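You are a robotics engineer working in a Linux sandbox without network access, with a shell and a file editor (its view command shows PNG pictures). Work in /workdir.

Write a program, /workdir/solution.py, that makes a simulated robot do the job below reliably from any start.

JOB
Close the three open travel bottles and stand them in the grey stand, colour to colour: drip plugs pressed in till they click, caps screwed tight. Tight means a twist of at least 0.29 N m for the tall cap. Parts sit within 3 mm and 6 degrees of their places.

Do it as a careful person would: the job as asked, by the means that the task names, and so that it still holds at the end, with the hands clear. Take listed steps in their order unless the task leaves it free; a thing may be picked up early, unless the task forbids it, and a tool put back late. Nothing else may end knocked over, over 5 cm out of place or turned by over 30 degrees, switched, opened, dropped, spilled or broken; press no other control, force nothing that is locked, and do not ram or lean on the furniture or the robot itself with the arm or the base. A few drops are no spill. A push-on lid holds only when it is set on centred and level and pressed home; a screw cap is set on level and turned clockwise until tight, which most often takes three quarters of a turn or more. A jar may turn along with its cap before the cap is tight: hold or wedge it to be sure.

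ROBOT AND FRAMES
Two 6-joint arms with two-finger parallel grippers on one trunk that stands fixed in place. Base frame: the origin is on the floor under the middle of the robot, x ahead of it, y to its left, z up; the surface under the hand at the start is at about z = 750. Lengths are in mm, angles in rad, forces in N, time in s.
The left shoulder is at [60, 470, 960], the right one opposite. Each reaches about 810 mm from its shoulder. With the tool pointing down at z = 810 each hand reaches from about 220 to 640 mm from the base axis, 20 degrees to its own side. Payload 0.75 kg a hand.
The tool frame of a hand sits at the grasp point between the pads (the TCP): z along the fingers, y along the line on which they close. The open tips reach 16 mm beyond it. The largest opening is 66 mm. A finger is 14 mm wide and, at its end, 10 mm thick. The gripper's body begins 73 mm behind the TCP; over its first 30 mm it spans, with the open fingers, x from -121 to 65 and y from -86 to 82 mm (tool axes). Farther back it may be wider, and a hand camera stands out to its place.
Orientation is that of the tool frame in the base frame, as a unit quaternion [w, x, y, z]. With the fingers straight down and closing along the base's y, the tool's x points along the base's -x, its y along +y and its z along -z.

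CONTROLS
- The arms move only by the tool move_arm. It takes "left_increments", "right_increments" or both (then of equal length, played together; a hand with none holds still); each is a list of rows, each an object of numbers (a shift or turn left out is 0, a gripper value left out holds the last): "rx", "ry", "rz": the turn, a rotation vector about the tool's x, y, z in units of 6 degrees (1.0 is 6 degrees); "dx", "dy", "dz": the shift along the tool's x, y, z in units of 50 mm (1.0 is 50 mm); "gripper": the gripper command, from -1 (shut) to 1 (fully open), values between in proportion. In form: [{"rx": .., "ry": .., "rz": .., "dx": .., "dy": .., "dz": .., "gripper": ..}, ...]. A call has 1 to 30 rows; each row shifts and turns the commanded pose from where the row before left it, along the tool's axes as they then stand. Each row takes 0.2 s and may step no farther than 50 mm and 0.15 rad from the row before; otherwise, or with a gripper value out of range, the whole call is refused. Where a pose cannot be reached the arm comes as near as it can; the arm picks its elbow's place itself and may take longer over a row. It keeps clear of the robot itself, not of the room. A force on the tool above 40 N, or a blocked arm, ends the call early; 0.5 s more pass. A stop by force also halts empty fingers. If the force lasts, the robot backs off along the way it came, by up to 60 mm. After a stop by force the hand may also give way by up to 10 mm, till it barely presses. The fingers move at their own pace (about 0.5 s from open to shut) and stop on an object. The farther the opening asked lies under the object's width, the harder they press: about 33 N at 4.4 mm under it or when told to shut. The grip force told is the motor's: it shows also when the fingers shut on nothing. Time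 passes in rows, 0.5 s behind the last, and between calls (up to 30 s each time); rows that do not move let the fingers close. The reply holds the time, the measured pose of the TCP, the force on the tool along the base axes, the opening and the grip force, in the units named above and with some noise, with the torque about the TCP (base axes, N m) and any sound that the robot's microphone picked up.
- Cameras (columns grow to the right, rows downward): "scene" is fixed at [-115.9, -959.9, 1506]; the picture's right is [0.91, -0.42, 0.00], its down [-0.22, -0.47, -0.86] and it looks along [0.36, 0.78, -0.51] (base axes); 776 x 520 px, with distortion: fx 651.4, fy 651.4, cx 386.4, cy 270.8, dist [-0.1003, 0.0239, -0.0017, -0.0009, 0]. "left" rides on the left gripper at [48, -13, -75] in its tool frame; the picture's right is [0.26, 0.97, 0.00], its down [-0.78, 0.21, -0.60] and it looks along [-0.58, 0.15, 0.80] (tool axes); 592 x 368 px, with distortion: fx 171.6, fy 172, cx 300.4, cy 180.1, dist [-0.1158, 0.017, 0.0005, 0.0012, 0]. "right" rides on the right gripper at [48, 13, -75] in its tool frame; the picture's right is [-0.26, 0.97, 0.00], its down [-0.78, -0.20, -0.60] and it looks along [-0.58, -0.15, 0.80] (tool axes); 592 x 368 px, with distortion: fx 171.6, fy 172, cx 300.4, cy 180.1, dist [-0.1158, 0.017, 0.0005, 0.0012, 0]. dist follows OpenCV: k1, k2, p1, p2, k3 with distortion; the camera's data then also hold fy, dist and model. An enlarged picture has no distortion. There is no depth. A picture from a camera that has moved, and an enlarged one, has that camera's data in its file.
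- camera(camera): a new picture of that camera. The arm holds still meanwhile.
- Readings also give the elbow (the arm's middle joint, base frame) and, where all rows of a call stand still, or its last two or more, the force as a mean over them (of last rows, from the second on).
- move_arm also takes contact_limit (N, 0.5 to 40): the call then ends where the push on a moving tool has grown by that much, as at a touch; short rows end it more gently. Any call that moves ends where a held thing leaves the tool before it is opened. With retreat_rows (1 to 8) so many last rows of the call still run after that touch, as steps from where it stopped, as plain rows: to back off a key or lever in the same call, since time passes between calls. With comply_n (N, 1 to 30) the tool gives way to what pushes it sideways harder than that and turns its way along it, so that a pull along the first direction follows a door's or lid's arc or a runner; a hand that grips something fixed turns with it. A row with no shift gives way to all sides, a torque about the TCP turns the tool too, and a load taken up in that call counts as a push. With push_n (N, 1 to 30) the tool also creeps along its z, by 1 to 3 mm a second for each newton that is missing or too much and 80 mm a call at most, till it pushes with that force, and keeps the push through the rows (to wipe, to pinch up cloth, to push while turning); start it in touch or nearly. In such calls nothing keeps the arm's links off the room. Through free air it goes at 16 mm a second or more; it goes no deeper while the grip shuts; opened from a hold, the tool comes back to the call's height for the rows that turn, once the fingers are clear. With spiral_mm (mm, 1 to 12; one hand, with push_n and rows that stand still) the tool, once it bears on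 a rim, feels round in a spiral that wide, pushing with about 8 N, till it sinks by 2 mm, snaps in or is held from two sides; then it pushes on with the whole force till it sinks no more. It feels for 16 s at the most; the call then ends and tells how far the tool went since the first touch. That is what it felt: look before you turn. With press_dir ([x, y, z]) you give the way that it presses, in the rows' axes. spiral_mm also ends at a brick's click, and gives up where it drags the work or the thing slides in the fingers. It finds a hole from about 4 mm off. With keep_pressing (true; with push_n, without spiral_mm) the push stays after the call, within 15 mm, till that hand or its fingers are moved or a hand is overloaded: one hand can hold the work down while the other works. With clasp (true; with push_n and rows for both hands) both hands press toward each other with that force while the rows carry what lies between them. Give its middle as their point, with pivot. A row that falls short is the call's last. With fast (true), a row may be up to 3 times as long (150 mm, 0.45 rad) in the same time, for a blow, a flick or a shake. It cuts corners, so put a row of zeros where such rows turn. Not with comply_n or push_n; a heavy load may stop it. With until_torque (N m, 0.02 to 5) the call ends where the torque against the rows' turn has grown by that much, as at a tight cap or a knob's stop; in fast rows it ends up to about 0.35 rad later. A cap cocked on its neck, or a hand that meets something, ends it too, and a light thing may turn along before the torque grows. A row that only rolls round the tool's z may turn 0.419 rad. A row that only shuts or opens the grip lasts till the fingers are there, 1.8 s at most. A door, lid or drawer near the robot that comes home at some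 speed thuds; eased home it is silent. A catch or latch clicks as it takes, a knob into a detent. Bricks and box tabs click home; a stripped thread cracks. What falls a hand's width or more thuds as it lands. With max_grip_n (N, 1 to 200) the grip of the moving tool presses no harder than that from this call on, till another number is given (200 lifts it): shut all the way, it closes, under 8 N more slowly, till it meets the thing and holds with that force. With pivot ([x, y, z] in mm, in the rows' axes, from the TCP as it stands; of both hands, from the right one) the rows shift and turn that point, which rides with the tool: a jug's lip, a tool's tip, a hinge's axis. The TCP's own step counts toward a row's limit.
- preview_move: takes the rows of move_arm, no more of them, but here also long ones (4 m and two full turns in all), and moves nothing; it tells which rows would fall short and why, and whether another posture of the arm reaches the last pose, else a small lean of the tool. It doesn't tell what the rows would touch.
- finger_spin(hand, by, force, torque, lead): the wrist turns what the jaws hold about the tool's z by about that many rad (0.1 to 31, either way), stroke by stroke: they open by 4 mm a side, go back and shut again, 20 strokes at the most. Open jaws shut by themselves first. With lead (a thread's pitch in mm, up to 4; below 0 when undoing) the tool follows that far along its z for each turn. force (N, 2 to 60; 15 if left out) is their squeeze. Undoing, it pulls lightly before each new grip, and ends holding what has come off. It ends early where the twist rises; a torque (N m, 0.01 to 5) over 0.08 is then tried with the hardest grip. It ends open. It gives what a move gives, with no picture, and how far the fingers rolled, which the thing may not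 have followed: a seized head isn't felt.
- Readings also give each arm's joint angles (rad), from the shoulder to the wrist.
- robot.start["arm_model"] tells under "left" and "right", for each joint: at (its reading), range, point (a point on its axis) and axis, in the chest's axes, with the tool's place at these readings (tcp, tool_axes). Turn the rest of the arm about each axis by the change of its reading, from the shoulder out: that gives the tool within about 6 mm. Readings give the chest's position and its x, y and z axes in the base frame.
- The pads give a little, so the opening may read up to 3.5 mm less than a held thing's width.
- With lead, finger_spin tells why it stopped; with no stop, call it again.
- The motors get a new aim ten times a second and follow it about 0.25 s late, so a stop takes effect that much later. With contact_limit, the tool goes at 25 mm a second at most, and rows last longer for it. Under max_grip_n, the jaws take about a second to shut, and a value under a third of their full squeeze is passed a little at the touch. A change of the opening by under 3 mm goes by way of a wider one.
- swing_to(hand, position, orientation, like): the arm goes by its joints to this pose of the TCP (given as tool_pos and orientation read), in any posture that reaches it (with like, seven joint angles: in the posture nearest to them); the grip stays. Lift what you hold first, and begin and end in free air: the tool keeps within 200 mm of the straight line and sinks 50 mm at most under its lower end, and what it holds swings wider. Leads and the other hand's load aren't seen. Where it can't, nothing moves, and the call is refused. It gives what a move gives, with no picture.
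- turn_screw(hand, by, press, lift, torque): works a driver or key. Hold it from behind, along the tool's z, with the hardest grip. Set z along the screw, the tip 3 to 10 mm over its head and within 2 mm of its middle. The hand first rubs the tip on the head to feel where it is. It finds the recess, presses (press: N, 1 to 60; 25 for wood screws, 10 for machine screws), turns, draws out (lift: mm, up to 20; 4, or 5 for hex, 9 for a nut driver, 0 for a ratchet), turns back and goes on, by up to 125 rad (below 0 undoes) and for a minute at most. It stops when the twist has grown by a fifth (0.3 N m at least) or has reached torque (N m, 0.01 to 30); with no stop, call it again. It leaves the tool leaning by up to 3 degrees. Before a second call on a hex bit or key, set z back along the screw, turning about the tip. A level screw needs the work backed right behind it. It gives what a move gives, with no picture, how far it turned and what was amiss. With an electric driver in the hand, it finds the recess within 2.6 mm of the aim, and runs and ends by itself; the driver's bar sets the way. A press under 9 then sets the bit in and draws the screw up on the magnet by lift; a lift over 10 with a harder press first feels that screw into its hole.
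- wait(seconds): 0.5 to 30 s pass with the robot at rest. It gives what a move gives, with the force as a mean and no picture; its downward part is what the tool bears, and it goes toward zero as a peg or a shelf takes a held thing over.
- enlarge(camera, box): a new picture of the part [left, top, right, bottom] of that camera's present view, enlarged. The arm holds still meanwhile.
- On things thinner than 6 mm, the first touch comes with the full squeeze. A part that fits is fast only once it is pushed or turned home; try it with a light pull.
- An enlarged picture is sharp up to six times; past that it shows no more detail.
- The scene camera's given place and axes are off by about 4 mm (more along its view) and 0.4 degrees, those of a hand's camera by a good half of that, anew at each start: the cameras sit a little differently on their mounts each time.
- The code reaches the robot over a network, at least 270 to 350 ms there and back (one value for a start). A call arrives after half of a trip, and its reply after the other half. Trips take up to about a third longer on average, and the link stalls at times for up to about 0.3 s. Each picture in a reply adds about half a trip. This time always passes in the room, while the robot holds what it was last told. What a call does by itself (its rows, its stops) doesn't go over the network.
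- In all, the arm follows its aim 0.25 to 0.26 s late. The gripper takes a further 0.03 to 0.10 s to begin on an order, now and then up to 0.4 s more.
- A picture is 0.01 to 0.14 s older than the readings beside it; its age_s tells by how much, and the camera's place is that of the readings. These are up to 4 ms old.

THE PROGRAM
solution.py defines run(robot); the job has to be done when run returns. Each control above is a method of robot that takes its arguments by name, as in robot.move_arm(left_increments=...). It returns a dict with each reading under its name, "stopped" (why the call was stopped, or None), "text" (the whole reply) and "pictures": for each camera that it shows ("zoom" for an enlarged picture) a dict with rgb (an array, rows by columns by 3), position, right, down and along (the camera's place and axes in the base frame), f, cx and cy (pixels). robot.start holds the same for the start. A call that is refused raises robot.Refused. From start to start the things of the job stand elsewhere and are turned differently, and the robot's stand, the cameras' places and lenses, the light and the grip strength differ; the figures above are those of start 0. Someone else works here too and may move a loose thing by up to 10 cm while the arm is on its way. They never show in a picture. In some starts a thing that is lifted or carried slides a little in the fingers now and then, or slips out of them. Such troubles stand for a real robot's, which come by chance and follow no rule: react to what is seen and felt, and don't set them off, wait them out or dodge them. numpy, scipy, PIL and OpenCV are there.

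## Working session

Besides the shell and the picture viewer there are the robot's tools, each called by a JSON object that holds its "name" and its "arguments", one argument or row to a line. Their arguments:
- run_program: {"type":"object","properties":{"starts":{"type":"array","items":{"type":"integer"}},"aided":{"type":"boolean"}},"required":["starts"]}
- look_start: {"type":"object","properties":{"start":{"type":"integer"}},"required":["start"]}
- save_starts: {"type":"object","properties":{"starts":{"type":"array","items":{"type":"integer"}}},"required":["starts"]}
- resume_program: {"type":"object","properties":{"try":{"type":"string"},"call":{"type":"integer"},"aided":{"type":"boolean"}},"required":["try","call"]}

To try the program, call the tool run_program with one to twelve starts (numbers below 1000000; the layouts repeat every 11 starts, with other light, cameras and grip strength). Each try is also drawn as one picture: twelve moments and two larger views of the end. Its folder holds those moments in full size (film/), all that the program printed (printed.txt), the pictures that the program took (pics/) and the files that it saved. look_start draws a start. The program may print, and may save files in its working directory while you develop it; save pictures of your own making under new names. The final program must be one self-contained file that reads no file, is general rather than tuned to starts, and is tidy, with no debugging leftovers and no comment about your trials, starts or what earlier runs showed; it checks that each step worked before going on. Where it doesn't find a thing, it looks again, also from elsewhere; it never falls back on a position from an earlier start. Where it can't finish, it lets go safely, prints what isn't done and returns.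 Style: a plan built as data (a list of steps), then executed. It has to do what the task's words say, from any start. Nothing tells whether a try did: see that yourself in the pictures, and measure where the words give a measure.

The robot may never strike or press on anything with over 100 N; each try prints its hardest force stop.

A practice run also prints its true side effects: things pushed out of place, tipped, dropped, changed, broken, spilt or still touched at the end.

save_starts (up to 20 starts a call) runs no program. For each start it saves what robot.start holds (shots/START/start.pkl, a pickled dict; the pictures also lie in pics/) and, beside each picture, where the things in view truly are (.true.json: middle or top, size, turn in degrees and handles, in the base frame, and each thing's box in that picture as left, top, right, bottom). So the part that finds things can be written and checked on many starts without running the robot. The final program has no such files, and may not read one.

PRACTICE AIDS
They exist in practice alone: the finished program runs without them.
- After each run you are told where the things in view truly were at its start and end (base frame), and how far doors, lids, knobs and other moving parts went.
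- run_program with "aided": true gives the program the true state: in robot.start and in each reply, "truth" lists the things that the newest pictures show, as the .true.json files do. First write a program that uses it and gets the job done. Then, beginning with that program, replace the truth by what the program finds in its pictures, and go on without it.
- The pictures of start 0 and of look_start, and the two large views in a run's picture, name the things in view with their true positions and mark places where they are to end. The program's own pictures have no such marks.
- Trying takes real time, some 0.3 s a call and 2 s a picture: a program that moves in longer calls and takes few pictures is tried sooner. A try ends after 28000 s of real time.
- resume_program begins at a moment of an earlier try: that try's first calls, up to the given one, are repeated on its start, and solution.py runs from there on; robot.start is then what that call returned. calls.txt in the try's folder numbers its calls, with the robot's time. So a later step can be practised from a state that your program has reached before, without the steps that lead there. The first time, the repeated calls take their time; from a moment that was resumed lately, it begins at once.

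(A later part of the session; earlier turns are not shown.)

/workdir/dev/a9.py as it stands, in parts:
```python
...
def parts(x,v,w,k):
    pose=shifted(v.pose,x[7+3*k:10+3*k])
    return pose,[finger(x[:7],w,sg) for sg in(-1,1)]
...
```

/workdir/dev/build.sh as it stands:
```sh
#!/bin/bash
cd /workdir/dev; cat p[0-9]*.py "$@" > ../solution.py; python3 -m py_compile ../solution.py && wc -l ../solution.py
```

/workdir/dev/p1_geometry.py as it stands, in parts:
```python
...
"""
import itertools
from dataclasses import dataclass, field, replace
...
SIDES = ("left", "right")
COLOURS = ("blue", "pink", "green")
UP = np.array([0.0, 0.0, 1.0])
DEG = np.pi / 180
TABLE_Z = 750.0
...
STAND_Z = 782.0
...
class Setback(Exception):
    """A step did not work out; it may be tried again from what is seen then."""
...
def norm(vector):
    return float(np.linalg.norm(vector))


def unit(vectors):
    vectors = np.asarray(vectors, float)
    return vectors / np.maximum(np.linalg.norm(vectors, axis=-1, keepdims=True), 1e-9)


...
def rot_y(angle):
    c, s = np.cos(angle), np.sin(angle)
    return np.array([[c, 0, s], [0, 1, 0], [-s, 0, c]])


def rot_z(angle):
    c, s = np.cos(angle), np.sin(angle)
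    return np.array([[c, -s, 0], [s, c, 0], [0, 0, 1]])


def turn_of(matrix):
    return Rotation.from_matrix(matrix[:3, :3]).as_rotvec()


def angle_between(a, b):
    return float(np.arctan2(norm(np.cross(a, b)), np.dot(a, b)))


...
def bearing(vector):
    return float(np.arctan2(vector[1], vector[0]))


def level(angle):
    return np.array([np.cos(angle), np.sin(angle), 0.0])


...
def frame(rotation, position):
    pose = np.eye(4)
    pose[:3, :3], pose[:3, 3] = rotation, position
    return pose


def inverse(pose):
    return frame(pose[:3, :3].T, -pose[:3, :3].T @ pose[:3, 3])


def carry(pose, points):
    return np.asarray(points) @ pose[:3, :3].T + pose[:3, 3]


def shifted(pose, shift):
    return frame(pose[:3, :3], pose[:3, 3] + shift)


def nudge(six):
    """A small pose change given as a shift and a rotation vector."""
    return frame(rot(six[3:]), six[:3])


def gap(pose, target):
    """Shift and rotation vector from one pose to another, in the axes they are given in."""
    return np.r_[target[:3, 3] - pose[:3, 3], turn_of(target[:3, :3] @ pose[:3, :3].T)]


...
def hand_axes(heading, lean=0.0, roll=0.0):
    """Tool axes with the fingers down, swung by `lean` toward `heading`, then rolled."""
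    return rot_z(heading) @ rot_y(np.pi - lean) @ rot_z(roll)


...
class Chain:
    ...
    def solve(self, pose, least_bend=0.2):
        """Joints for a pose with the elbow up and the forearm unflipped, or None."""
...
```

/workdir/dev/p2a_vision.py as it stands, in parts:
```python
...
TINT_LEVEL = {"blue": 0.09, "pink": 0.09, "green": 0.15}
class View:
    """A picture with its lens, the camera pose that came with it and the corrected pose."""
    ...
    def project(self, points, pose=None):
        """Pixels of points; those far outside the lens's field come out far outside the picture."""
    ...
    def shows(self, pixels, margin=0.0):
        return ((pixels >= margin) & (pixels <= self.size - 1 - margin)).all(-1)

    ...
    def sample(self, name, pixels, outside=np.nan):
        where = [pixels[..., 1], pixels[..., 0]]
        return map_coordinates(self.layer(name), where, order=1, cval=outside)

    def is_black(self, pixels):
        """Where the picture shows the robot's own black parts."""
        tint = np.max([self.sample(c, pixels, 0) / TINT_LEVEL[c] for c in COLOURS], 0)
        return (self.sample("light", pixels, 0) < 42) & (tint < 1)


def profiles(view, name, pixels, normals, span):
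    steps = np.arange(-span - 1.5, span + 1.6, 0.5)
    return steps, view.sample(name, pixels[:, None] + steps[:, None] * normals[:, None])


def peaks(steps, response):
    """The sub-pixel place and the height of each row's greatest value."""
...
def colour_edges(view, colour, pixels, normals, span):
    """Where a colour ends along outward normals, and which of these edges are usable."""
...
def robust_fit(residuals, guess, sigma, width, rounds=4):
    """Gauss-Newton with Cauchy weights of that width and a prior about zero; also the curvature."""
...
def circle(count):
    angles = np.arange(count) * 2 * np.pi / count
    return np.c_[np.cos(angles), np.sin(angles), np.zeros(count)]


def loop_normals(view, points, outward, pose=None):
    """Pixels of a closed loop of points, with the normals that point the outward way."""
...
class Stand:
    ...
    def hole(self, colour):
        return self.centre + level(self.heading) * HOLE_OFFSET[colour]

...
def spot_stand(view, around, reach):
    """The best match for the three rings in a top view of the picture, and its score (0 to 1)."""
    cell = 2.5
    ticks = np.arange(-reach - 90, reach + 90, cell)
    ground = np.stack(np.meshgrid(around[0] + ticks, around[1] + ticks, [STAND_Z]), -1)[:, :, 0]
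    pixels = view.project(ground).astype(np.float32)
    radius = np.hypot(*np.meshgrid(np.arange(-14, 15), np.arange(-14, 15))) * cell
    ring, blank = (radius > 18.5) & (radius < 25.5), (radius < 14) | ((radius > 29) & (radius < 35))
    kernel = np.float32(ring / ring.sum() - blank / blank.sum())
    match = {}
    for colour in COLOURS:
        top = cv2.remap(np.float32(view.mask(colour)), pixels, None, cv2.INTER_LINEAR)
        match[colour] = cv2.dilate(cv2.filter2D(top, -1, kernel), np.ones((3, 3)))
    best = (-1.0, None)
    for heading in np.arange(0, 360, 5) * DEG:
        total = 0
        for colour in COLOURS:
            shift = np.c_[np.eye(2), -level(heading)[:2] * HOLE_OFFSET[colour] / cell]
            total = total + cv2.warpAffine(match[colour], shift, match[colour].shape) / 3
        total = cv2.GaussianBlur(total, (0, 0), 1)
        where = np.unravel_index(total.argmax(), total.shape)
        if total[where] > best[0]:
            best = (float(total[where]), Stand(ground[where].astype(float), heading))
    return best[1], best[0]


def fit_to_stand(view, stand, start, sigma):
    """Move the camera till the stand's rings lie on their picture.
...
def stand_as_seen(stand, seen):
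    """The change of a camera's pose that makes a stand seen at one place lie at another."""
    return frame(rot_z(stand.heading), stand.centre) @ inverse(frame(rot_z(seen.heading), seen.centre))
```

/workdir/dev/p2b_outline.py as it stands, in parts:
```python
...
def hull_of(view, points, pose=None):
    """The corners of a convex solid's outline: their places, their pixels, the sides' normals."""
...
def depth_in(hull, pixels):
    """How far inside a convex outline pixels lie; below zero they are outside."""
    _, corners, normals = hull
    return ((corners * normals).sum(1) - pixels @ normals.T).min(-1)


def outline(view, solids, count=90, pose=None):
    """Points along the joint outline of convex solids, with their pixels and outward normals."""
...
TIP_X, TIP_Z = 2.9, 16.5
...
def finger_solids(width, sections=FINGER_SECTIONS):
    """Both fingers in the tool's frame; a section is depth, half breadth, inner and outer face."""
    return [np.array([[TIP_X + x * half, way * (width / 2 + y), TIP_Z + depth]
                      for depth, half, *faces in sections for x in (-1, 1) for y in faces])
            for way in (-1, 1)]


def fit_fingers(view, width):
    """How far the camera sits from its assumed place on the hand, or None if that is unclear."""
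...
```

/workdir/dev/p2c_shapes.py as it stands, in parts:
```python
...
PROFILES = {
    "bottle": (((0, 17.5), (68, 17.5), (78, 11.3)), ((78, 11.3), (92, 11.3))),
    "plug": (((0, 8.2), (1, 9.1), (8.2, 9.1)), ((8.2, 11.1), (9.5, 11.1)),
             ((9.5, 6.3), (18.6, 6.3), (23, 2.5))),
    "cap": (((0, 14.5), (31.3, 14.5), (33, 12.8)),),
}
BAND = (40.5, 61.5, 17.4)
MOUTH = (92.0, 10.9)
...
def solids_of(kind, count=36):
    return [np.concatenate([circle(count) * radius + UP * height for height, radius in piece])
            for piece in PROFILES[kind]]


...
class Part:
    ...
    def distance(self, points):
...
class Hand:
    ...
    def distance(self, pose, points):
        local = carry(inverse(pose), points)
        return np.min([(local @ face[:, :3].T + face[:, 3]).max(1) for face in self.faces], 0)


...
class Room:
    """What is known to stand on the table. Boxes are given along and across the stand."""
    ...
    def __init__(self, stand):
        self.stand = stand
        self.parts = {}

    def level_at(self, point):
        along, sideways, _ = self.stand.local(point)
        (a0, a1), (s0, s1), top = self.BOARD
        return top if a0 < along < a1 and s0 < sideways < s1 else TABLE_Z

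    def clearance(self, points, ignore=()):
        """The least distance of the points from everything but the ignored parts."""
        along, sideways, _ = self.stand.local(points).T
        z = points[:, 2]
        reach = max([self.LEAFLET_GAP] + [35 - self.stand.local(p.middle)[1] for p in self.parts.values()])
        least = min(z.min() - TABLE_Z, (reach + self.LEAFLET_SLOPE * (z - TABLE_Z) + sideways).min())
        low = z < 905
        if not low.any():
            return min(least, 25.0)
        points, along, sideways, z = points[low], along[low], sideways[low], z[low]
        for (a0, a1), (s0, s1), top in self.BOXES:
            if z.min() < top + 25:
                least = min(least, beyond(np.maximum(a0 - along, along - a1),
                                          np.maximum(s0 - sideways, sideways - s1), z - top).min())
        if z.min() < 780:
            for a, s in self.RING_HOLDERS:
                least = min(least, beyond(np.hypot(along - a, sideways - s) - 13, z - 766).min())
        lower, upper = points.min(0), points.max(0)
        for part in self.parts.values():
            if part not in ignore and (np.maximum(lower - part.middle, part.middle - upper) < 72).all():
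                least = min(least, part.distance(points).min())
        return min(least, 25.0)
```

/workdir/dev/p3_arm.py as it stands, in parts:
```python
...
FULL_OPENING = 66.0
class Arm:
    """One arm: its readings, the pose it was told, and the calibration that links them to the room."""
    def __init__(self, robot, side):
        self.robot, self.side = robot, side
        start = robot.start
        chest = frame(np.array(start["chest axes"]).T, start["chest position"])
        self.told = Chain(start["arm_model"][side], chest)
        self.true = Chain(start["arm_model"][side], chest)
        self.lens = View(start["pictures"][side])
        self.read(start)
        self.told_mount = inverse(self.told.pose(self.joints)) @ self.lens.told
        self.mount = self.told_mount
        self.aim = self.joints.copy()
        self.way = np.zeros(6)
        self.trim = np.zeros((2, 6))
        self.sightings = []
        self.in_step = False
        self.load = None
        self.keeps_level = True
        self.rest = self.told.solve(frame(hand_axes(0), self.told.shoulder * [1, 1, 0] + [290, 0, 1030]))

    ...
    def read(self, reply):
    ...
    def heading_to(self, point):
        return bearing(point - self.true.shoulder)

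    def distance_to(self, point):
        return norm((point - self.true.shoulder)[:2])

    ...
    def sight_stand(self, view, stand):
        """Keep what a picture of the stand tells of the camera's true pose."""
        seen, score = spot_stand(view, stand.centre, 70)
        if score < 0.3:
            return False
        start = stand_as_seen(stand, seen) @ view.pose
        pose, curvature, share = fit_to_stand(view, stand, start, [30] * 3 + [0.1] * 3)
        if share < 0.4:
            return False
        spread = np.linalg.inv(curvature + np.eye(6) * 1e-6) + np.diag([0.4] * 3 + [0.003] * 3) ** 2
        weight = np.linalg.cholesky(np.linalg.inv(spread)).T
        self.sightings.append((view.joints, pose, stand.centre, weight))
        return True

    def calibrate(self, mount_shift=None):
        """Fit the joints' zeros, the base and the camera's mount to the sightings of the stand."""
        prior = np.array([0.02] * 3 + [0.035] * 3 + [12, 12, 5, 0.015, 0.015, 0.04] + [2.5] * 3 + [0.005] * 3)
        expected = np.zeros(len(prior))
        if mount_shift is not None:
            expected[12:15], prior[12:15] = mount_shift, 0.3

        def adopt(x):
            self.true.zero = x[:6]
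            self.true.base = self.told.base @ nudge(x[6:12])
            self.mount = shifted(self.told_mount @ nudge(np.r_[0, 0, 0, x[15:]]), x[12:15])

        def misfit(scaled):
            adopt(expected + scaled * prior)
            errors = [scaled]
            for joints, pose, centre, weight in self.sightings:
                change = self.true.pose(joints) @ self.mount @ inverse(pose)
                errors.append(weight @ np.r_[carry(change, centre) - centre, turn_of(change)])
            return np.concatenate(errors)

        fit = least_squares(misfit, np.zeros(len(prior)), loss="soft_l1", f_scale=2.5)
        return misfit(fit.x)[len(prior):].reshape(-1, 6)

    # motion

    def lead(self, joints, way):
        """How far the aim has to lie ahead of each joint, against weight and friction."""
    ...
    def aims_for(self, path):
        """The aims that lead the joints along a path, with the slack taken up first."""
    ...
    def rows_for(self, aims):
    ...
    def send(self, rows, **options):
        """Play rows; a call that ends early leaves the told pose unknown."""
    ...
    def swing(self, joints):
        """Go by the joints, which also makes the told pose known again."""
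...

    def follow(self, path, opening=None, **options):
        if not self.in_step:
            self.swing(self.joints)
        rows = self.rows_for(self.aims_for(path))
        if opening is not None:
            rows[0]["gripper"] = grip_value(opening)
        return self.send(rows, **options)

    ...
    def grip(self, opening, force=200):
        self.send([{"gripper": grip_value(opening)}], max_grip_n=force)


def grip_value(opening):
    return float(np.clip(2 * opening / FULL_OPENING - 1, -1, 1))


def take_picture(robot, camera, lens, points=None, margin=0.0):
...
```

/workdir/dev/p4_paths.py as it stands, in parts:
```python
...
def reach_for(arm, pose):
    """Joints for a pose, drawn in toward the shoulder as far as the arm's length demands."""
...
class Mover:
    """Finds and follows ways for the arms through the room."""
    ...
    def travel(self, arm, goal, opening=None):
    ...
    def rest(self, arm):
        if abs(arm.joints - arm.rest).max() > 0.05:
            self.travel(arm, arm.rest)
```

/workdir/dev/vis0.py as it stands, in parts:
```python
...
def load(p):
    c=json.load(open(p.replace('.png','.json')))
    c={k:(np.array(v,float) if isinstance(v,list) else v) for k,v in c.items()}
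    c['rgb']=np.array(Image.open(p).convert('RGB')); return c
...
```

```bash
cd /workdir/dev; cat > p2d_parts.py <<'E'


# ---------------------------------------------------------------- parts in pictures

LYING_TILT = {"bottle": 90 * DEG, "plug": 117 * DEG, "cap": 90 * DEG}
COLOUR_HEIGHT = {"bottle": 51.0, "plug": 9.0, "cap": 16.5}


def arc_normals(view, points, outward):
    pixels = view.project(points)
    normals = unit(np.gradient(pixels, axis=0)[:, ::-1] * [1, -1])
    side = ((view.project(points + 0.1 * outward) - pixels) * normals).sum(1)
    return np.c_[points, pixels, normals * np.sign(side)[:, None]]


def band_outline(view, bottle):
    """The near edges and the sides of the band: the glass bends whatever lies behind them."""
    low, high, radius = BAND
    eye = carry(inverse(bottle.pose), view.eye)
    half = np.arccos(radius / max(np.hypot(*eye[:2]), radius + 3))
    around = np.array([level(bearing(eye) + share * half) for share in np.linspace(-0.9, 0.9, 24)])
    edges = [(around * radius + UP * low, -UP), (around * radius + UP * high, UP)]
    for side in (level(bearing(eye) - half), level(bearing(eye) + half)):
        edges.append((side * radius + np.outer(np.linspace(low + 2, high - 2, 12), UP), side))
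    rows = [arc_normals(view, carry(bottle.pose, points), bottle.pose[:3, :3] @ way) for points, way in edges]
    return np.split(np.concatenate(rows), [3, 5], 1)


def opaque_solids(part):
    if part.kind == "bottle":
        return [carry(part.pose, np.concatenate([circle(16) * BAND[2] + UP * z for z in BAND[:2]]))]
    return [carry(part.pose, solid) for solid in solids_of(part.kind, 16)]


def uncovered(view, pixels, covers, margin=1.5):
    free = view.shows(pixels, 2)
    for hull in covers:
        free &= depth_in(hull, pixels) < -margin
    return free


def edges_of(view, part, covers, span, mouth):
    """Model points of a part with the edges found for them, and how many points should have shown."""
    if part.kind == "bottle":
        points, pixels, normals = band_outline(view, part)
    else:
        points, pixels, normals = outline(view, [carry(part.pose, s) for s in solids_of(part.kind)])
    edges, usable = colour_edges(view, part.colour, pixels, normals, span)
    free = uncovered(view, pixels, covers) & ~view.is_black(pixels - 2 * normals)
    found, count = [np.c_[points, edges, normals][free & usable]], free.sum()
    if part.kind == "bottle" and mouth:
        ring = circle(48) @ part.pose[:3, :3].T
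        points = part.foot + part.axis * MOUTH[0] + ring * MOUTH[1]
        if unit(view.eye - points.mean(0)) @ part.axis > 0.45 and view.scale(points[0]) > 2:
            pixels, normals = loop_normals(view, points, ring)
            reach = int(np.clip(1.8 * view.scale(points[0]), 3, 14))
            steps, light = profiles(view, "light", pixels, normals, span + reach / 2)
            beside = np.minimum(light[:, :-2 * reach], light[:, 2 * reach:])
            offset, dip = peaks(steps[reach:-reach], 1 - light[:, reach:-reach] / (beside + 5))
            free = uncovered(view, pixels, covers)
            found.append(np.c_[points, pixels + normals * offset[:, None], normals][free & (dip > 0.2)])
            count += 0.7 * free.sum()
    return np.concatenate(found), count


@dataclass(eq=False)
class Sight:
    """A picture of a part, the outlines that cover it there and how far (mm) its aim may be off."""
    view: View
    covers: list
    drift: float = 0.0
    share: float = 0.0
    count: float = 0.0


def fit_part(part, sights, sigma, slacks=(5, 3.5, 2, 1.2, 0.8), basis=np.eye(3), mouth=True):
    """Move a part till its edges lie on its pictures; each sight is told how well they then do."""
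    centre = frame(basis, part.foot + part.axis * COLOUR_HEIGHT[part.kind])
    local = inverse(centre) @ part.pose
    scales = [sight.view.scale(centre[:3, 3]) for sight in sights]
    sigma = np.r_[sigma, np.repeat([max(sight.drift, 1e-3) for sight in sights], 2)]
    x = np.zeros(len(sigma))

    def camera(k, x):
        pose = sights[k].view.pose
        return shifted(pose, pose[:3, :2] @ x[6 + 2 * k:8 + 2 * k])

    for slack in slacks:
        pose, data = centre @ nudge(x[:6]) @ local, []
        for k, (sight, scale) in enumerate(zip(sights, scales)):
            span = max(2.0, slack * scale)
            aimed = copy.copy(sight.view)
            aimed.pose = camera(k, x)
            rows, sight.count = edges_of(aimed, replace(part, pose=pose), sight.covers, span, mouth)
            data.append((carry(inverse(pose), rows[:, :3]), rows[:, 3:5], rows[:, 5:], max(0.4, span / 6)))

        def misfits(x):
            pose = centre @ nudge(x[:6]) @ local
            return [((sights[k].view.project(carry(pose, points), camera(k, x)) - edges) * normals).sum(1)
                    for k, (points, edges, normals, _) in enumerate(data)]

        x, _ = robust_fit(lambda x: np.concatenate([m / d[3] for m, d in zip(misfits(x), data)]),
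                          x, sigma, 1.0, 2)
    for sight, scale, misfit in zip(sights, scales, misfits(x)):
        sight.share = min(1.0, (abs(misfit) < max(0.8, 0.4 * scale)).sum() / max(sight.count, 25))
    return replace(part, pose=centre @ nudge(x[:6]) @ local)


def agreement(sights):
    """How well a fit suits its pictures, with the worst of three or more left out."""
    shares = sorted(sight.share for sight in sights)
    return float(np.mean(shares[-2:]) * 0.85 + np.mean(shares) * 0.15) if len(shares) > 1 else 0.0


def resting(kind, colour, spot, floor, tilt=0.0, heading=0.0):
    """A part at rest on a floor, with the middle of its colour over a spot."""
    part = Part(kind, colour, frame(rot_z(heading) @ rot_y(tilt), np.zeros(3)))
    shift = spot - part.axis * COLOUR_HEIGHT[kind]
    return replace(part, pose=shifted(part.pose, np.r_[shift[:2], floor - part.points()[:, 2].min()]))


def recognise(kinds, colour, spot, floor, sights):
    """The part and pose that best explain a patch of colour, and their agreement with the pictures."""
    guesses = []
    for kind in kinds:
        guesses.append(resting(kind, colour, spot, floor))
        if kind != "bottle" or spot[2] < 785:
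            turns = range(0, 180 if kind == "cap" else 360, 45)
            guesses += [resting(kind, colour, spot, floor, LYING_TILT[kind], turn * DEG) for turn in turns]
    for slacks, keep in (((7, 4, 2), 4), ((4, 3, 2, 1.2, 1), 1)):
        rated = []
        for guess in guesses:
            fitted = fit_part(guess, sights, [6, 6, 3, 0.25, 0.25, 0.35], slacks)
            afloat = abs(fitted.points()[:, 2].min() - floor)
            rated.append((agreement(sights) - 0.03 * max(afloat - 7, 0), fitted))
        rated.sort(key=lambda pair: -pair[0])
        guesses = [fitted for _, fitted in rated[:keep]]
    return guesses[0], rated[0][0]


def hollowness(view, cap, way):
    """How uneven one end of a cap looks (way 1: its top, -1: its foot); None if it faces away."""
    end = cap.middle + cap.axis * way * cap.length / 2
    if unit(view.eye - end) @ cap.axis * way < 0.3:
        return None
    rings = np.array([end + circle(24) @ cap.pose[:3, :3].T * radius for radius in (3, 6, 9, 11)])
    pixels = view.project(rings)
    if not view.shows(pixels).all() or np.mean(view.sample(cap.colour, pixels) > TINT_LEVEL[cap.colour]) < 0.9:
        return None
    light = np.log(view.sample("light", pixels).ravel() + 5)
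    slope = np.c_[(rings - end).reshape(-1, 3), np.ones(len(light))]
    return float(np.std(light - slope @ np.linalg.lstsq(slope, light, rcond=1e-6)[0]))


def turned_over(part):
    return replace(part, pose=part.pose @ frame(rot_y(np.pi), UP * part.length))


def colour_spots(sights, colour, stand, height):
    """Places at one height where several pictures agree on a colour, the clearest first."""
    cell = 3.0
    along, sideways = np.meshgrid(np.arange(-430, 411, cell), np.arange(-330, 191, cell))
    ground = np.stack([along, sideways, 0 * along], -1) @ rot_z(stand.heading).T + stand.centre
    ground[..., 2] = height
    votes, voters = 0, 0
    for sight in sights:
        pixels = sight.view.project(ground)
        known = uncovered(sight.view, pixels, sight.covers) & ~sight.view.is_black(pixels)
        tint = sight.view.sample(colour, pixels, 0) / TINT_LEVEL[colour]
        votes, voters = votes + np.clip(2 * tint - 1, 0, 1) * known, voters + known
    share = np.float32(np.clip(votes - 1, 0, None) / np.maximum(voters - 1, 1))
    share[(abs(along) < 95) & (abs(sideways) < 31)] = 0
    share = cv2.GaussianBlur(share, (0, 0), 5 / cell)
    tops = np.argwhere((share == cv2.dilate(share, np.ones((9, 9)))) & (share > 0.22))
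    return [ground[tuple(top)] for top in sorted(tops, key=lambda top: -share[tuple(top)])]
E
sed -i 's/^import itertools$/import copy\nimport itertools/' p1_geometry.py
cat > p5_eyes.py <<'E'


# ---------------------------------------------------------------- looking at the table

# Poses for seeing the stand: out and sideways from it, height, lean and roll (degrees).
STAND_VIEWS = ((0, 0, 1000, 0, 0), (20, 0, 930, 0, -60), (20, 0, 930, 0, 60), (-60, 100, 950, 0, 30),
               (-60, -100, 950, 0, -30), (-50, 0, 925, 40, 0), (-130, 0, 950, 65, 0),
               (-110, -30, 925, 55, 25), (-30, 0, 950, 35, 155), (-60, 30, 960, 30, -150))
# Poses for seeing the table: out and aside from the stand's middle, height, lean and heading inward.
TABLE_VIEWS = ((-90, 190, 1090, 15, 0), (20, 260, 1020, 5, 25), (-60, 130, 1000, 22, -15), (90, 200, 1060, -8, 60))


class Eyes:
    """Calibrates the cameras on the stand and finds the parts."""

    def __init__(self, robot, arms):
        self.robot, self.arms = robot, arms
        self.scene = View(robot.start["pictures"]["scene"])
        self.scene_fix = np.eye(4)
        self.room = self.mover = None
        self.sights = {}

    def from_scene(self, points=None, margin=0.0):
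        view = take_picture(self.robot, "scene", self.scene, points, margin)
        view.pose = self.scene_fix @ view.told
        return view

    # the stand

    def find_stand(self):
        """Spot the stand from the hands' resting places or else from farther in."""
        ahead = np.array([420.0, 0.0, STAND_Z])
        for inward in (0, 200, 330):
            for arm in self.arms.values():
                spot = arm.told.pose(arm.rest)[:3, 3]
                spot[1] -= np.sign(spot[1]) * inward
                arm.swing(arm.solve(frame(hand_axes(arm.heading_to(spot)), spot)))
            for look in (lambda: self.from_scene([ahead], 260), *(arm.look for arm in self.arms.values())):
                view = look()
                stand, score = spot_stand(view, ahead, 260)
                if score > 0.4:
                    stand = settle_stand(view, stand)
                    self.room = Room(stand)
                    self.mover = Mover(self.arms, self.room)
                    return
        raise Setback("the stand is not in sight")

    def holes(self):
        return [self.room.stand.hole(colour) for colour in COLOURS]

    def calibrate(self, arm):
        """Tie an arm's readings and its camera to the stand and to its own fingers."""
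        stand = self.room.stand
        self.mover.rest(self.mover.other(arm))
        arm.sightings, shifts = [], []
        arm.grip(36)
        for out, aside, height, lean, roll in STAND_VIEWS:
            radius = min(arm.distance_to(stand.centre) + out, 530 + 200 * np.sin(lean * DEG))
            heading = arm.heading_to(stand.centre) + aside / radius
            spot = np.r_[(arm.true.shoulder + level(heading) * radius)[:2], height]
            joints = arm.true.solve(frame(hand_axes(heading, lean * DEG, roll * DEG * arm.true.sign), spot))
            if joints is None or self.mover.clearance(arm, joints, FULL_OPENING) < 5:
                continue
            self.mover.travel(arm, joints)
            if arm.width < 50:
                view = arm.look(carry(arm.pose, [[0, -28, TIP_Z], [0, 28, TIP_Z], [0, 0, -15]]), 8)
                view.pose = view.tool @ arm.told_mount
                shifts += [shift for shift in [fit_fingers(view, arm.width)] if shift is not None]
                if len(shifts) == 2:
                    arm.grip(FULL_OPENING)
            if arm.sight_stand(arm.look(self.holes(), 32 if arm.sightings else 60), stand):
                arm.calibrate(np.mean(shifts, 0) if shifts else None)
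        arm.grip(FULL_OPENING)
        if len(arm.sightings) < 5:
            raise Setback(f"the {arm.side} hand's camera does not make out the stand")

    def aim_scene(self):
        stand = self.room.stand
        view = self.from_scene(self.holes(), 60)
        seen, score = spot_stand(view, stand.centre, 60)
        if score > 0.4:
            start = stand_as_seen(stand, settle_stand(view, seen)) @ view.pose
            pose, _, share = fit_to_stand(view, stand, start, [4] * 3 + [0.005] * 3)
            if share > 0.6:
                self.scene_fix = pose @ inverse(view.told)
                self.scene.pose = self.scene_fix @ self.scene.told

    # the parts

    def covers(self, view, arm, part=None, skip=()):
        """Outlines of the fingers, and of whatever else is known to lie in front of a part."""
        solids = []
        if arm is not None:
            solids += [carry(view.tool, finger) for finger in finger_solids(arm.width)]
        if part is not None:
            others = [p for p in self.room.parts.values() if p not in skip
                      and (p.kind, p.colour) != (part.kind, part.colour)]
            if arm is not None and arm.load is not None and arm.load.kind != part.kind:
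                others.append(replace(arm.load, pose=view.tool @ arm.load.pose))
            sight = part.foot + part.axis * COLOUR_HEIGHT[part.kind] - view.eye
            for other in others:
                offset = other.foot + other.axis * COLOUR_HEIGHT[other.kind] - view.eye
                if norm(offset) < norm(sight) and angle_between(offset, sight) < 0.7:
                    solids += opaque_solids(other)
        return [hull_of(view, solid) for solid in solids]

    def take_posts(self, which):
        """Bring both hands to a pair of places from which they overlook the table."""
        out, aside, height, lean, heading = TABLE_VIEWS[which % len(TABLE_VIEWS)]
        for arm, way in zip(self.arms.values(), (1, -1)):
            spot = self.room.stand.centre * [1, 1, 0] + [out, way * aside, height]
            joints = reach_for(arm, frame(hand_axes(-way * heading * DEG, lean * DEG), spot))
            if joints is not None:
                self.mover.travel(arm, joints, FULL_OPENING)

    def all_cameras(self, points, margin, wide=False):
        sights = []
        for arm in self.arms.values():
            arm.lens.pose = arm.pose @ arm.mount
            if wide or arm.lens.shows(arm.lens.project(points), 4).all():
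                view = arm.look(None if wide else points, margin)
                sights.append(Sight(view, self.covers(view, arm), 1.5))
        if wide or self.scene.shows(self.scene.project(points), 4).all():
            sights.append(Sight(self.from_scene(points, margin), [], 3.5))
        return sights

    def search(self, wanted):
        """Find the wanted (kind, colour) parts anywhere on the table."""
        wanted = set(wanted)
        for key in wanted:
            self.room.parts.pop(key, None)
        for which in range(len(TABLE_VIEWS) + 1):
            self.take_posts(which)
            if np.array_equal(self.scene_fix, np.eye(4)):
                self.aim_scene()
            stand = self.room.stand
            corners = [stand.centre + [x, y, -20] for x in (-130, 270) for y in (-380, 380)]
            overview = self.all_cameras(corners, 20, wide=True)
            for colour in COLOURS:
                self.search_colour(colour, [kind for kind, c in wanted if c == colour], overview, which > 0)
            wanted -= set(self.room.parts)
            if not wanted:
                self.room.surveyed = True
                return
        raise Setback("not in sight: " + ", ".join(f"the {colour} {kind}" for kind, colour in sorted(wanted)))

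    def search_colour(self, colour, kinds, overview, also_lying):
        best = {}
        groups = ((804, [k for k in kinds if k == "bottle"]),
                  (765, [k for k in kinds if k != "bottle" or also_lying]))
        for height, group in groups:
            for spot in colour_spots(overview, colour, self.room.stand, height)[:7] if group else []:
                if all(best.get(kind, (0,))[0] > 0.8 for kind in group):
                    break
                known = list(self.room.parts.values()) + [entry[1] for entry in best.values() if entry[0] > 0.8]
                if any(p.colour == colour and p.distance(spot[None])[0] < 3 for p in known):
                    continue
                sights = self.all_cameras([spot], 32)
                if len(sights) > 1:
                    part, score = recognise(group, colour, spot, self.room.level_at(spot), sights)
                    if score > max(0.55, best.get(part.kind, (0,))[0]):
                        best[part.kind] = (score, part, sights)
        for kind, (_, part, sights) in best.items():
            self.room.parts[kind, colour] = self.right_way_up(part, sights)
            self.sights[kind, colour] = sights

    def right_way_up(self, part, sights):
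        return part
E
python3 - <<'E'
s=open('p2a_vision.py').read()
s=s.replace("for heading in np.arange(0, 360, 5) * DEG:","for heading in np.arange(0, 360, 3) * DEG:")
s+='''

def settle_stand(view, rough):
    """The stand's place on its level, fitted finely to one picture."""
    pose, _, _ = fit_to_stand(view, rough, view.pose, [20, 20, 0.01, 1e-4, 1e-4, 0.1])
    change = view.pose @ inverse(pose)
    return Stand(np.r_[carry(change, rough.centre)[:2], STAND_Z], rough.heading + turn_of(change)[2])
'''
open('p2a_vision.py','w').write(s)
s=open('p2c_shapes.py').read()
s=s.replace("        self.parts = {}\n","        self.parts = {}\n        self.surveyed = False\n")
s=s.replace("least = min(z.min() - TABLE_Z, (reach","floor = TABLE_Z if self.surveyed else 860.0\n        least = min(z.min() - floor, (reach")
open('p2c_shapes.py','w').write(s)
s=open('p3_arm.py').read()
a=s.index("        seen, score = spot_stand(view, stand.centre, 70)"); b=s.index("        spread = np.linalg.inv(curvature")
s=s[:a]+'''        seen, score = spot_stand(view, stand.centre, 70)
        starts = [view.pose] * (len(self.sightings) > 2) + [stand_as_seen(stand, seen) @ view.pose] * (score > 0.3)
        fits = [fit_to_stand(view, stand, start, [30] * 3 + [0.1] * 3) for start in starts]
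        pose, curvature, share = max(fits, key=lambda fit: fit[2], default=(None, None, 0))
        if share < 0.5:
            return False
'''+s[b:]
s=s.replace("[12, 12, 5, 0.015, 0.015, 0.04]","[20, 20, 5, 0.015, 0.015, 0.05]")
s=s.replace('''        fit = least_squares(misfit, np.zeros(len(prior)), loss="soft_l1", f_scale=2.5)
        return misfit(fit.x)[len(prior):].reshape(-1, 6)''','''        fit = least_squares(misfit, np.zeros(len(prior)), loss="soft_l1", f_scale=2.5)
        errors = np.linalg.norm(misfit(fit.x)[len(prior):].reshape(-1, 6), axis=1)
        if len(errors) > 4 and errors.max() > 6:
            del self.sightings[errors.argmax()]
            return self.calibrate(mount_shift)
        return errors''')
# learning of the trim
s=s.replace('''        rows = self.rows_for(self.aims_for(path))
        if opening is not None:
            rows[0]["gripper"] = grip_value(opening)
        return self.send(rows, **options)''','''        before = path[-3] if len(path) > 2 else self.joints
        rows = self.rows_for(self.aims_for(path))
        if opening is not None:
            rows[0]["gripper"] = grip_value(opening)
        done = self.send(rows, **options)
        if done and learn:
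            error = np.clip(path[-1] - self.joints, -0.005, 0.005) * (abs(path[-1] - before) > 0.003)
            self.trim = np.clip(self.trim + 0.6 * error * [self.way > 0, self.way < 0], -0.012, 0.012)
        return done''').replace("def follow(self, path, opening=None, **options):","def follow(self, path, opening=None, learn=True, **options):")
open('p3_arm.py','w').write(s)
E
cat > y_debug.py <<'E'


import pickle, time, traceback
np.set_printoptions(suppress=True,precision=1,linewidth=200)
LOG=[]; TRUTH={}; G={}
_init=View.__init__
def _vi(self,picture):
    _init(self,picture); self.raw=picture['rgb']
View.__init__=_vi
def pack(view): 
    return dict(jpg=cv2.imencode('.jpg',np.ascontiguousarray(view.raw),[1,95,cv2.IMWRITE_JPEG_SAMPLING_FACTOR,cv2.IMWRITE_JPEG_SAMPLING_FACTOR_444])[1],focal=view.focal,middle=view.middle,dist=view.dist,told=view.told,pose=view.pose,tool=view.tool)
def packs(sights): return [dict(view=pack(s.view),covers=s.covers,drift=s.drift) for s in sights]
def save(): pickle.dump(LOG,open('log.pkl','wb'))
class Spy:
    def __init__(s,r): s.r=r; s.start=r.start; s.Refused=r.Refused; s.n=0; s.t=0; s.truth=[]; s.note(r.start)
    def note(s,r):
        s.t=r.get('time',s.t)
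        if r.get('pictures') and r.get('truth'): s.truth=r['truth']+[t for t in s.truth if not any(u['name']==t['name'] and norm(np.subtract(u['centre'],t['centre']))<15 for u in r['truth'])][:40]
        if r.get('heard') or r.get('stopped'): print(f'   >> call {s.n} t={s.t}',r.get('heard') or '',r.get('stopped') or '')
    def __getattr__(s,k):
        f=getattr(s.r,k)
        def g(**kw):
            s.n+=1; r=f(**kw); s.note(r); return r
        return g
def truth_of(part):
    ts=[t for t in G['robot'].truth if (part.colour+'-banded' if part.kind=='bottle' else 'drip plug' if part.kind=='plug' else 'tall cap') in t['name']]
    return min(ts,key=lambda t:norm(t['centre']-to_true(part.middle))) if ts else None
def to_true(p):
    t=[t for t in G['robot'].truth if t['name']=='bottle stand']
    if 'stand' not in G:
        if not t: return p
        G['stand']=np.array(t[0]['centre'][:2]+[STAND_Z],float)
    return G['stand']+rot_z(np.pi/2)@G['eyes'].room.stand.local(p)
def versus(part):
    t=truth_of(part); s=f'{part} at {part.middle} tilt {part.tilt/DEG:.0f} az {bearing(part.axis)/DEG:.0f}'
    return s if t is None else s+f" | err {to_true(part.middle)-t['centre']} tilt {t['tilt']} yaw {t['yaw']:.0f}"
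_rec=recognise
def recognise(kinds,colour,spot,floor,sights):
    t0=time.process_time(); part,score=_rec(kinds,colour,spot,floor,sights)
    print(f'  rec {spot} {score:.2f} n={len(sights)}',versus(part),f'{time.process_time()-t0:.1f}s')
    LOG.append(dict(tag='rec',kinds=kinds,colour=colour,spot=spot,floor=floor,sights=packs(sights),pose=part.pose,kind=part.kind,score=score,truth=truth_of(part),mid=to_true(part.middle)))
    return part,score
_sc=Eyes.search_colour
def _sc2(self,colour,kinds,overview,lying):
    if colour=='blue': LOG.append(dict(tag='overview',sights=packs(overview),stand=(self.room.stand.centre,self.room.stand.heading)))
    return _sc(self,colour,kinds,overview,lying)
Eyes.search_colour=_sc2
_cal=Eyes.calibrate
def _cal2(self,arm):
    _cal(self,arm); G['eyes']=self
    print(arm.side,'t',G['robot'].t,'n',len(arm.sightings),'zero',arm.true.zero*1000,'base',gap(arm.told.base,arm.true.base)*[1,1,1,1e3,1e3,1e3],'mount',gap(arm.told_mount,arm.mount)[:3],'err',np.array([norm(carry(arm.true.pose(j)@arm.mount@inverse(p),c)-c) for j,p,c,w in arm.sightings]))
Eyes.calibrate=_cal2
E
cat > x4.py <<'E'
def run(robot):
    robot=G['robot']=Spy(robot)
    try:
        arms={s:Arm(robot,s) for s in SIDES}; eyes=G['eyes']=Eyes(robot,arms)
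        eyes.find_stand(); print('stand',eyes.room.stand)
        for a in arms.values(): eyes.calibrate(a)
        eyes.search(itertools.product(PROFILES,COLOURS))
        for p in eyes.room.parts.values(): print(versus(p))
    except Exception: traceback.print_exc(file=__import__('sys').stdout)
    finally: save(); print('.'*1500); print('done')
E
./build.sh y_debug.py x4.py
```

```text
1426 ../solution.py
```

{"name": "run_program", "arguments": {
  "starts": [0,7],
  "aided": true
}}

```text
start 0: the program ran to its end; ended at 257 s after 199 calls; force stops 0; side effects: none; picture: runs/010_start0/film.png
truly, at the start (base frame, mm): blue-banded bottle middle [559.0, -31.0, 796.0], turned 63.0 degrees; pink-banded bottle middle [459.0, 182.0, 802.0], turned 126.0 degrees; green-banded bottle middle [384.0, 176.0, 802.0], turned 137.0 degrees; drip plug middle [404.0, -187.0, 768.0], turned 160.0 degrees; tall cap middle [284.0, 272.0, 766.0], turned -178.0 degrees; drip plug middle [480.0, -15.0, 767.0], turned 162.0 degrees; tall cap middle [434.0, -137.0, 772.0], turned 139.0 degrees; drip plug middle [449.0, 99.0, 767.0], turned -168.0 degrees; tall cap middle [318.0, -265.0, 764.0], turned -2.0 degrees; bottle stand middle [348.0, -11.0, 769.0], turned -90.0 degrees; bottle board middle [383.0, -21.0, 758.0], turned -90.0 degrees
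truly, at the end (base frame, mm): blue-banded bottle middle [559.0, -31.0, 796.0], turned 63.0 degrees; pink-banded bottle middle [459.0, 182.0, 802.0], turned 126.0 degrees; green-banded bottle middle [384.0, 176.0, 802.0], turned 137.0 degrees; drip plug middle [404.0, -187.0, 768.0], turned 160.0 degrees; tall cap middle [284.0, 272.0, 766.0], turned -178.0 degrees; drip plug middle [480.0, -15.0, 767.0], turned 162.0 degrees; tall cap middle [434.0, -137.0, 772.0], turned 139.0 degrees; drip plug middle [449.0, 99.0, 767.0], turned -168.0 degrees; tall cap middle [318.0, -265.0, 764.0], turned -2.0 degrees; bottle stand middle [348.0, -11.0, 769.0], turned -90.0 degrees; bottle board middle [383.0, -21.0, 758.0], turned -90.0 degrees; washed cap middle [311.0, -485.0, 767.0], turned -90.0 degrees
t 11 az -137 | err [ 268.6 -251.9   -3.4] tilt 0 yaw 137 0.3s
  rec [372.8 171.4 804. ] 0.39 n=3 the green bottle at [383.5 181.2 805.5] tilt 24 az -137 | err [-1.2 -1.3  3.5] tilt 0 yaw 137 0.4s
  rec [ 310.9 -239.7  804. ] 0.05 n=3 the green bottle at [ 314.7 -246.   796.4] tilt 13 az 155 | err [ -71.2 -428.2   -5.6] tilt 0 yaw 137 0.2s
  rec [420.6 237.6 765. ] 0.22 n=3 the green bottle at [422.8 237.4 767.8] tilt 88 az 159 | err [ 38.2  54.8 -34.2] tilt 0 yaw 137 0.8s
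  rec [399.7 219.5 765. ] 0.38 n=3 the green bottle at [401.6 217.9 769.5] tilt 84 az 65 | err [ 16.9  35.4 -32.5] tilt 0 yaw 137 1.0s
Traceback (most recent call last):
  File "solution.py", line 1423, in run
    eyes.search(itertools.product(PROFILES,COLOURS))
    ~~~~~~~~~~~^^^^^^^^^^^^^^^^^^^^^^^^^^^^^^^^^^^^^
  File "solution.py", line 1341, in search
    raise Setback("not in sight: " + ", ".join(f"the {colour} {kind}" for kind, colour in sorted(wanted)))
<run_path>.Setback: not in sight: the green bottle
............................................................................................................................................................................................................................................................................................................................................................................................................................................................................................................................................................................................................................................................................................................................................................................................................................................................................................................................................................................................................................................................................................................................................................................................................................................................................................................................................................................................................................................................................................................................................................
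done

start 7: the program ran to its end; ended at 223 s after 162 calls; force stops 0; side effects: none; picture: runs/010_start7/film.png
truly, at the start (base frame, mm): blue-banded bottle middle [463.0, -363.0, 796.0], turned 142.0 degrees; pink-banded bottle middle [646.0, 8.0, 796.0], turned -3.0 degrees; green-banded bottle middle [365.0, 83.0, 802.0], turned 87.0 degrees; drip plug middle [332.0, 14.0, 759.0], turned -156.0 degrees; tall cap middle [589.0, -220.0, 772.0], turned 177.0 degrees; drip plug middle [619.0, 93.0, 764.0], turned 50.0 degrees; tall cap middle [425.0, -302.0, 766.0], turned 98.0 degrees; drip plug middle [507.0, -18.0, 767.0], turned -176.0 degrees; tall cap middle [633.0, -85.0, 766.0], turned 8.0 degrees; lens box middle [408.0, 435.0, 759.0], turned -86.0 degrees; wipes box middle [513.0, 430.0, 758.0], turned -95.0 degrees; washed cap middle [411.0, -535.0, 767.0], turned -90.0 degrees; bottle brush middle [478.0, -595.0, 812.0], turned -90.0 degrees; washed cap middle [411.0, -595.0, 767.0], turned -90.0 degrees; short peg middle [518.0, -550.0, 780.0], turned -90.0 degrees; long peg middle [593.0, -535.0, 795.0], turned -90.0 degrees
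truly, at the end (base frame, mm): blue-banded bottle middle [463.0, -363.0, 796.0], turned 142.0 degrees; pink-banded bottle middle [646.0, 8.0, 796.0], turned -3.0 degrees; green-banded bottle middle [365.0, 83.0, 802.0], turned 87.0 degrees; drip plug middle [332.0, 14.0, 759.0], turned -156.0 degrees; tall cap middle [589.0, -220.0, 772.0], turned 177.0 degrees; drip plug middle [619.0, 93.0, 764.0], turned 50.0 degrees; tall cap middle [425.0, -302.0, 766.0], turned 98.0 degrees; drip plug middle [507.0, -18.0, 767.0], turned -176.0 degrees; tall cap middle [633.0, -85.0, 766.0], turned 8.0 degrees; bottle stand middle [448.0, -61.0, 769.0], turned -90.0 degrees; bottle board middle [483.0, -71.0, 758.0], turned -90.0 degrees; washed cap middle [411.0, -535.0, 767.0], turned -90.0 degrees; lens box middle [408.0, 435.0, 759.0], turned -86.0 degrees; short peg middle [518.0, -550.0, 780.0], turned -90.0 degrees
z -38 | err [-0.2  0.4 -0.7] tilt 0 yaw 87 1.3s
  rec [633.1 -85.7 765. ] 0.96 n=3 the green cap at [635.7 -85.2 762.6] tilt 1 az 166 | err [ 3.6 -0.5 -3.4] tilt 0 yaw 8 0.9s
the blue bottle at [ 460.9 -361.   796.5] tilt 0 az -43 | err [-0.1  1.   0.5] tilt 0 yaw 142
the blue plug at [332.1  16.  758.1] tilt 116 az -180 | err [ 0.5  0.5 -0.9] tilt 117 yaw -156
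the blue cap at [ 590.4 -221.1  769.2] tilt 1 az 135 | err [ 2.9 -1.6 -2.8] tilt 0 yaw 177
the pink cap at [ 424.  -301.6  765.6] tilt 1 az 121 | err [ 0.8 -0.7 -0.4] tilt 0 yaw 98
the pink plug at [620.4  94.3 761.3] tilt 24 az 14 | err [ 1.5  1.  -2.7] tilt 25 yaw 50
the green plug at [507.3 -16.9 764.8] tilt 5 az -171 | err [ 0.9  0.3 -2.2] tilt 0 yaw -176
the pink bottle at [644.    8.9 795.9] tilt 0 az -23 | err [-1.6  0.7 -0.1] tilt 0 yaw -3
the green bottle at [364.6  84.9 801.3] tilt 0 az -38 | err [-0.2  0.4 -0.7] tilt 0 yaw 87
the green cap at [635.7 -85.2 762.6] tilt 1 az 166 | err [ 3.6 -0.5 -3.4] tilt 0 yaw 8
............................................................................................................................................................................................................................................................................................................................................................................................................................................................................................................................................................................................................................................................................................................................................................................................................................................................................................................................................................................................................................................................................................................................................................................................................................................................................................................................................................................................................................................................................................................................................................
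done
```

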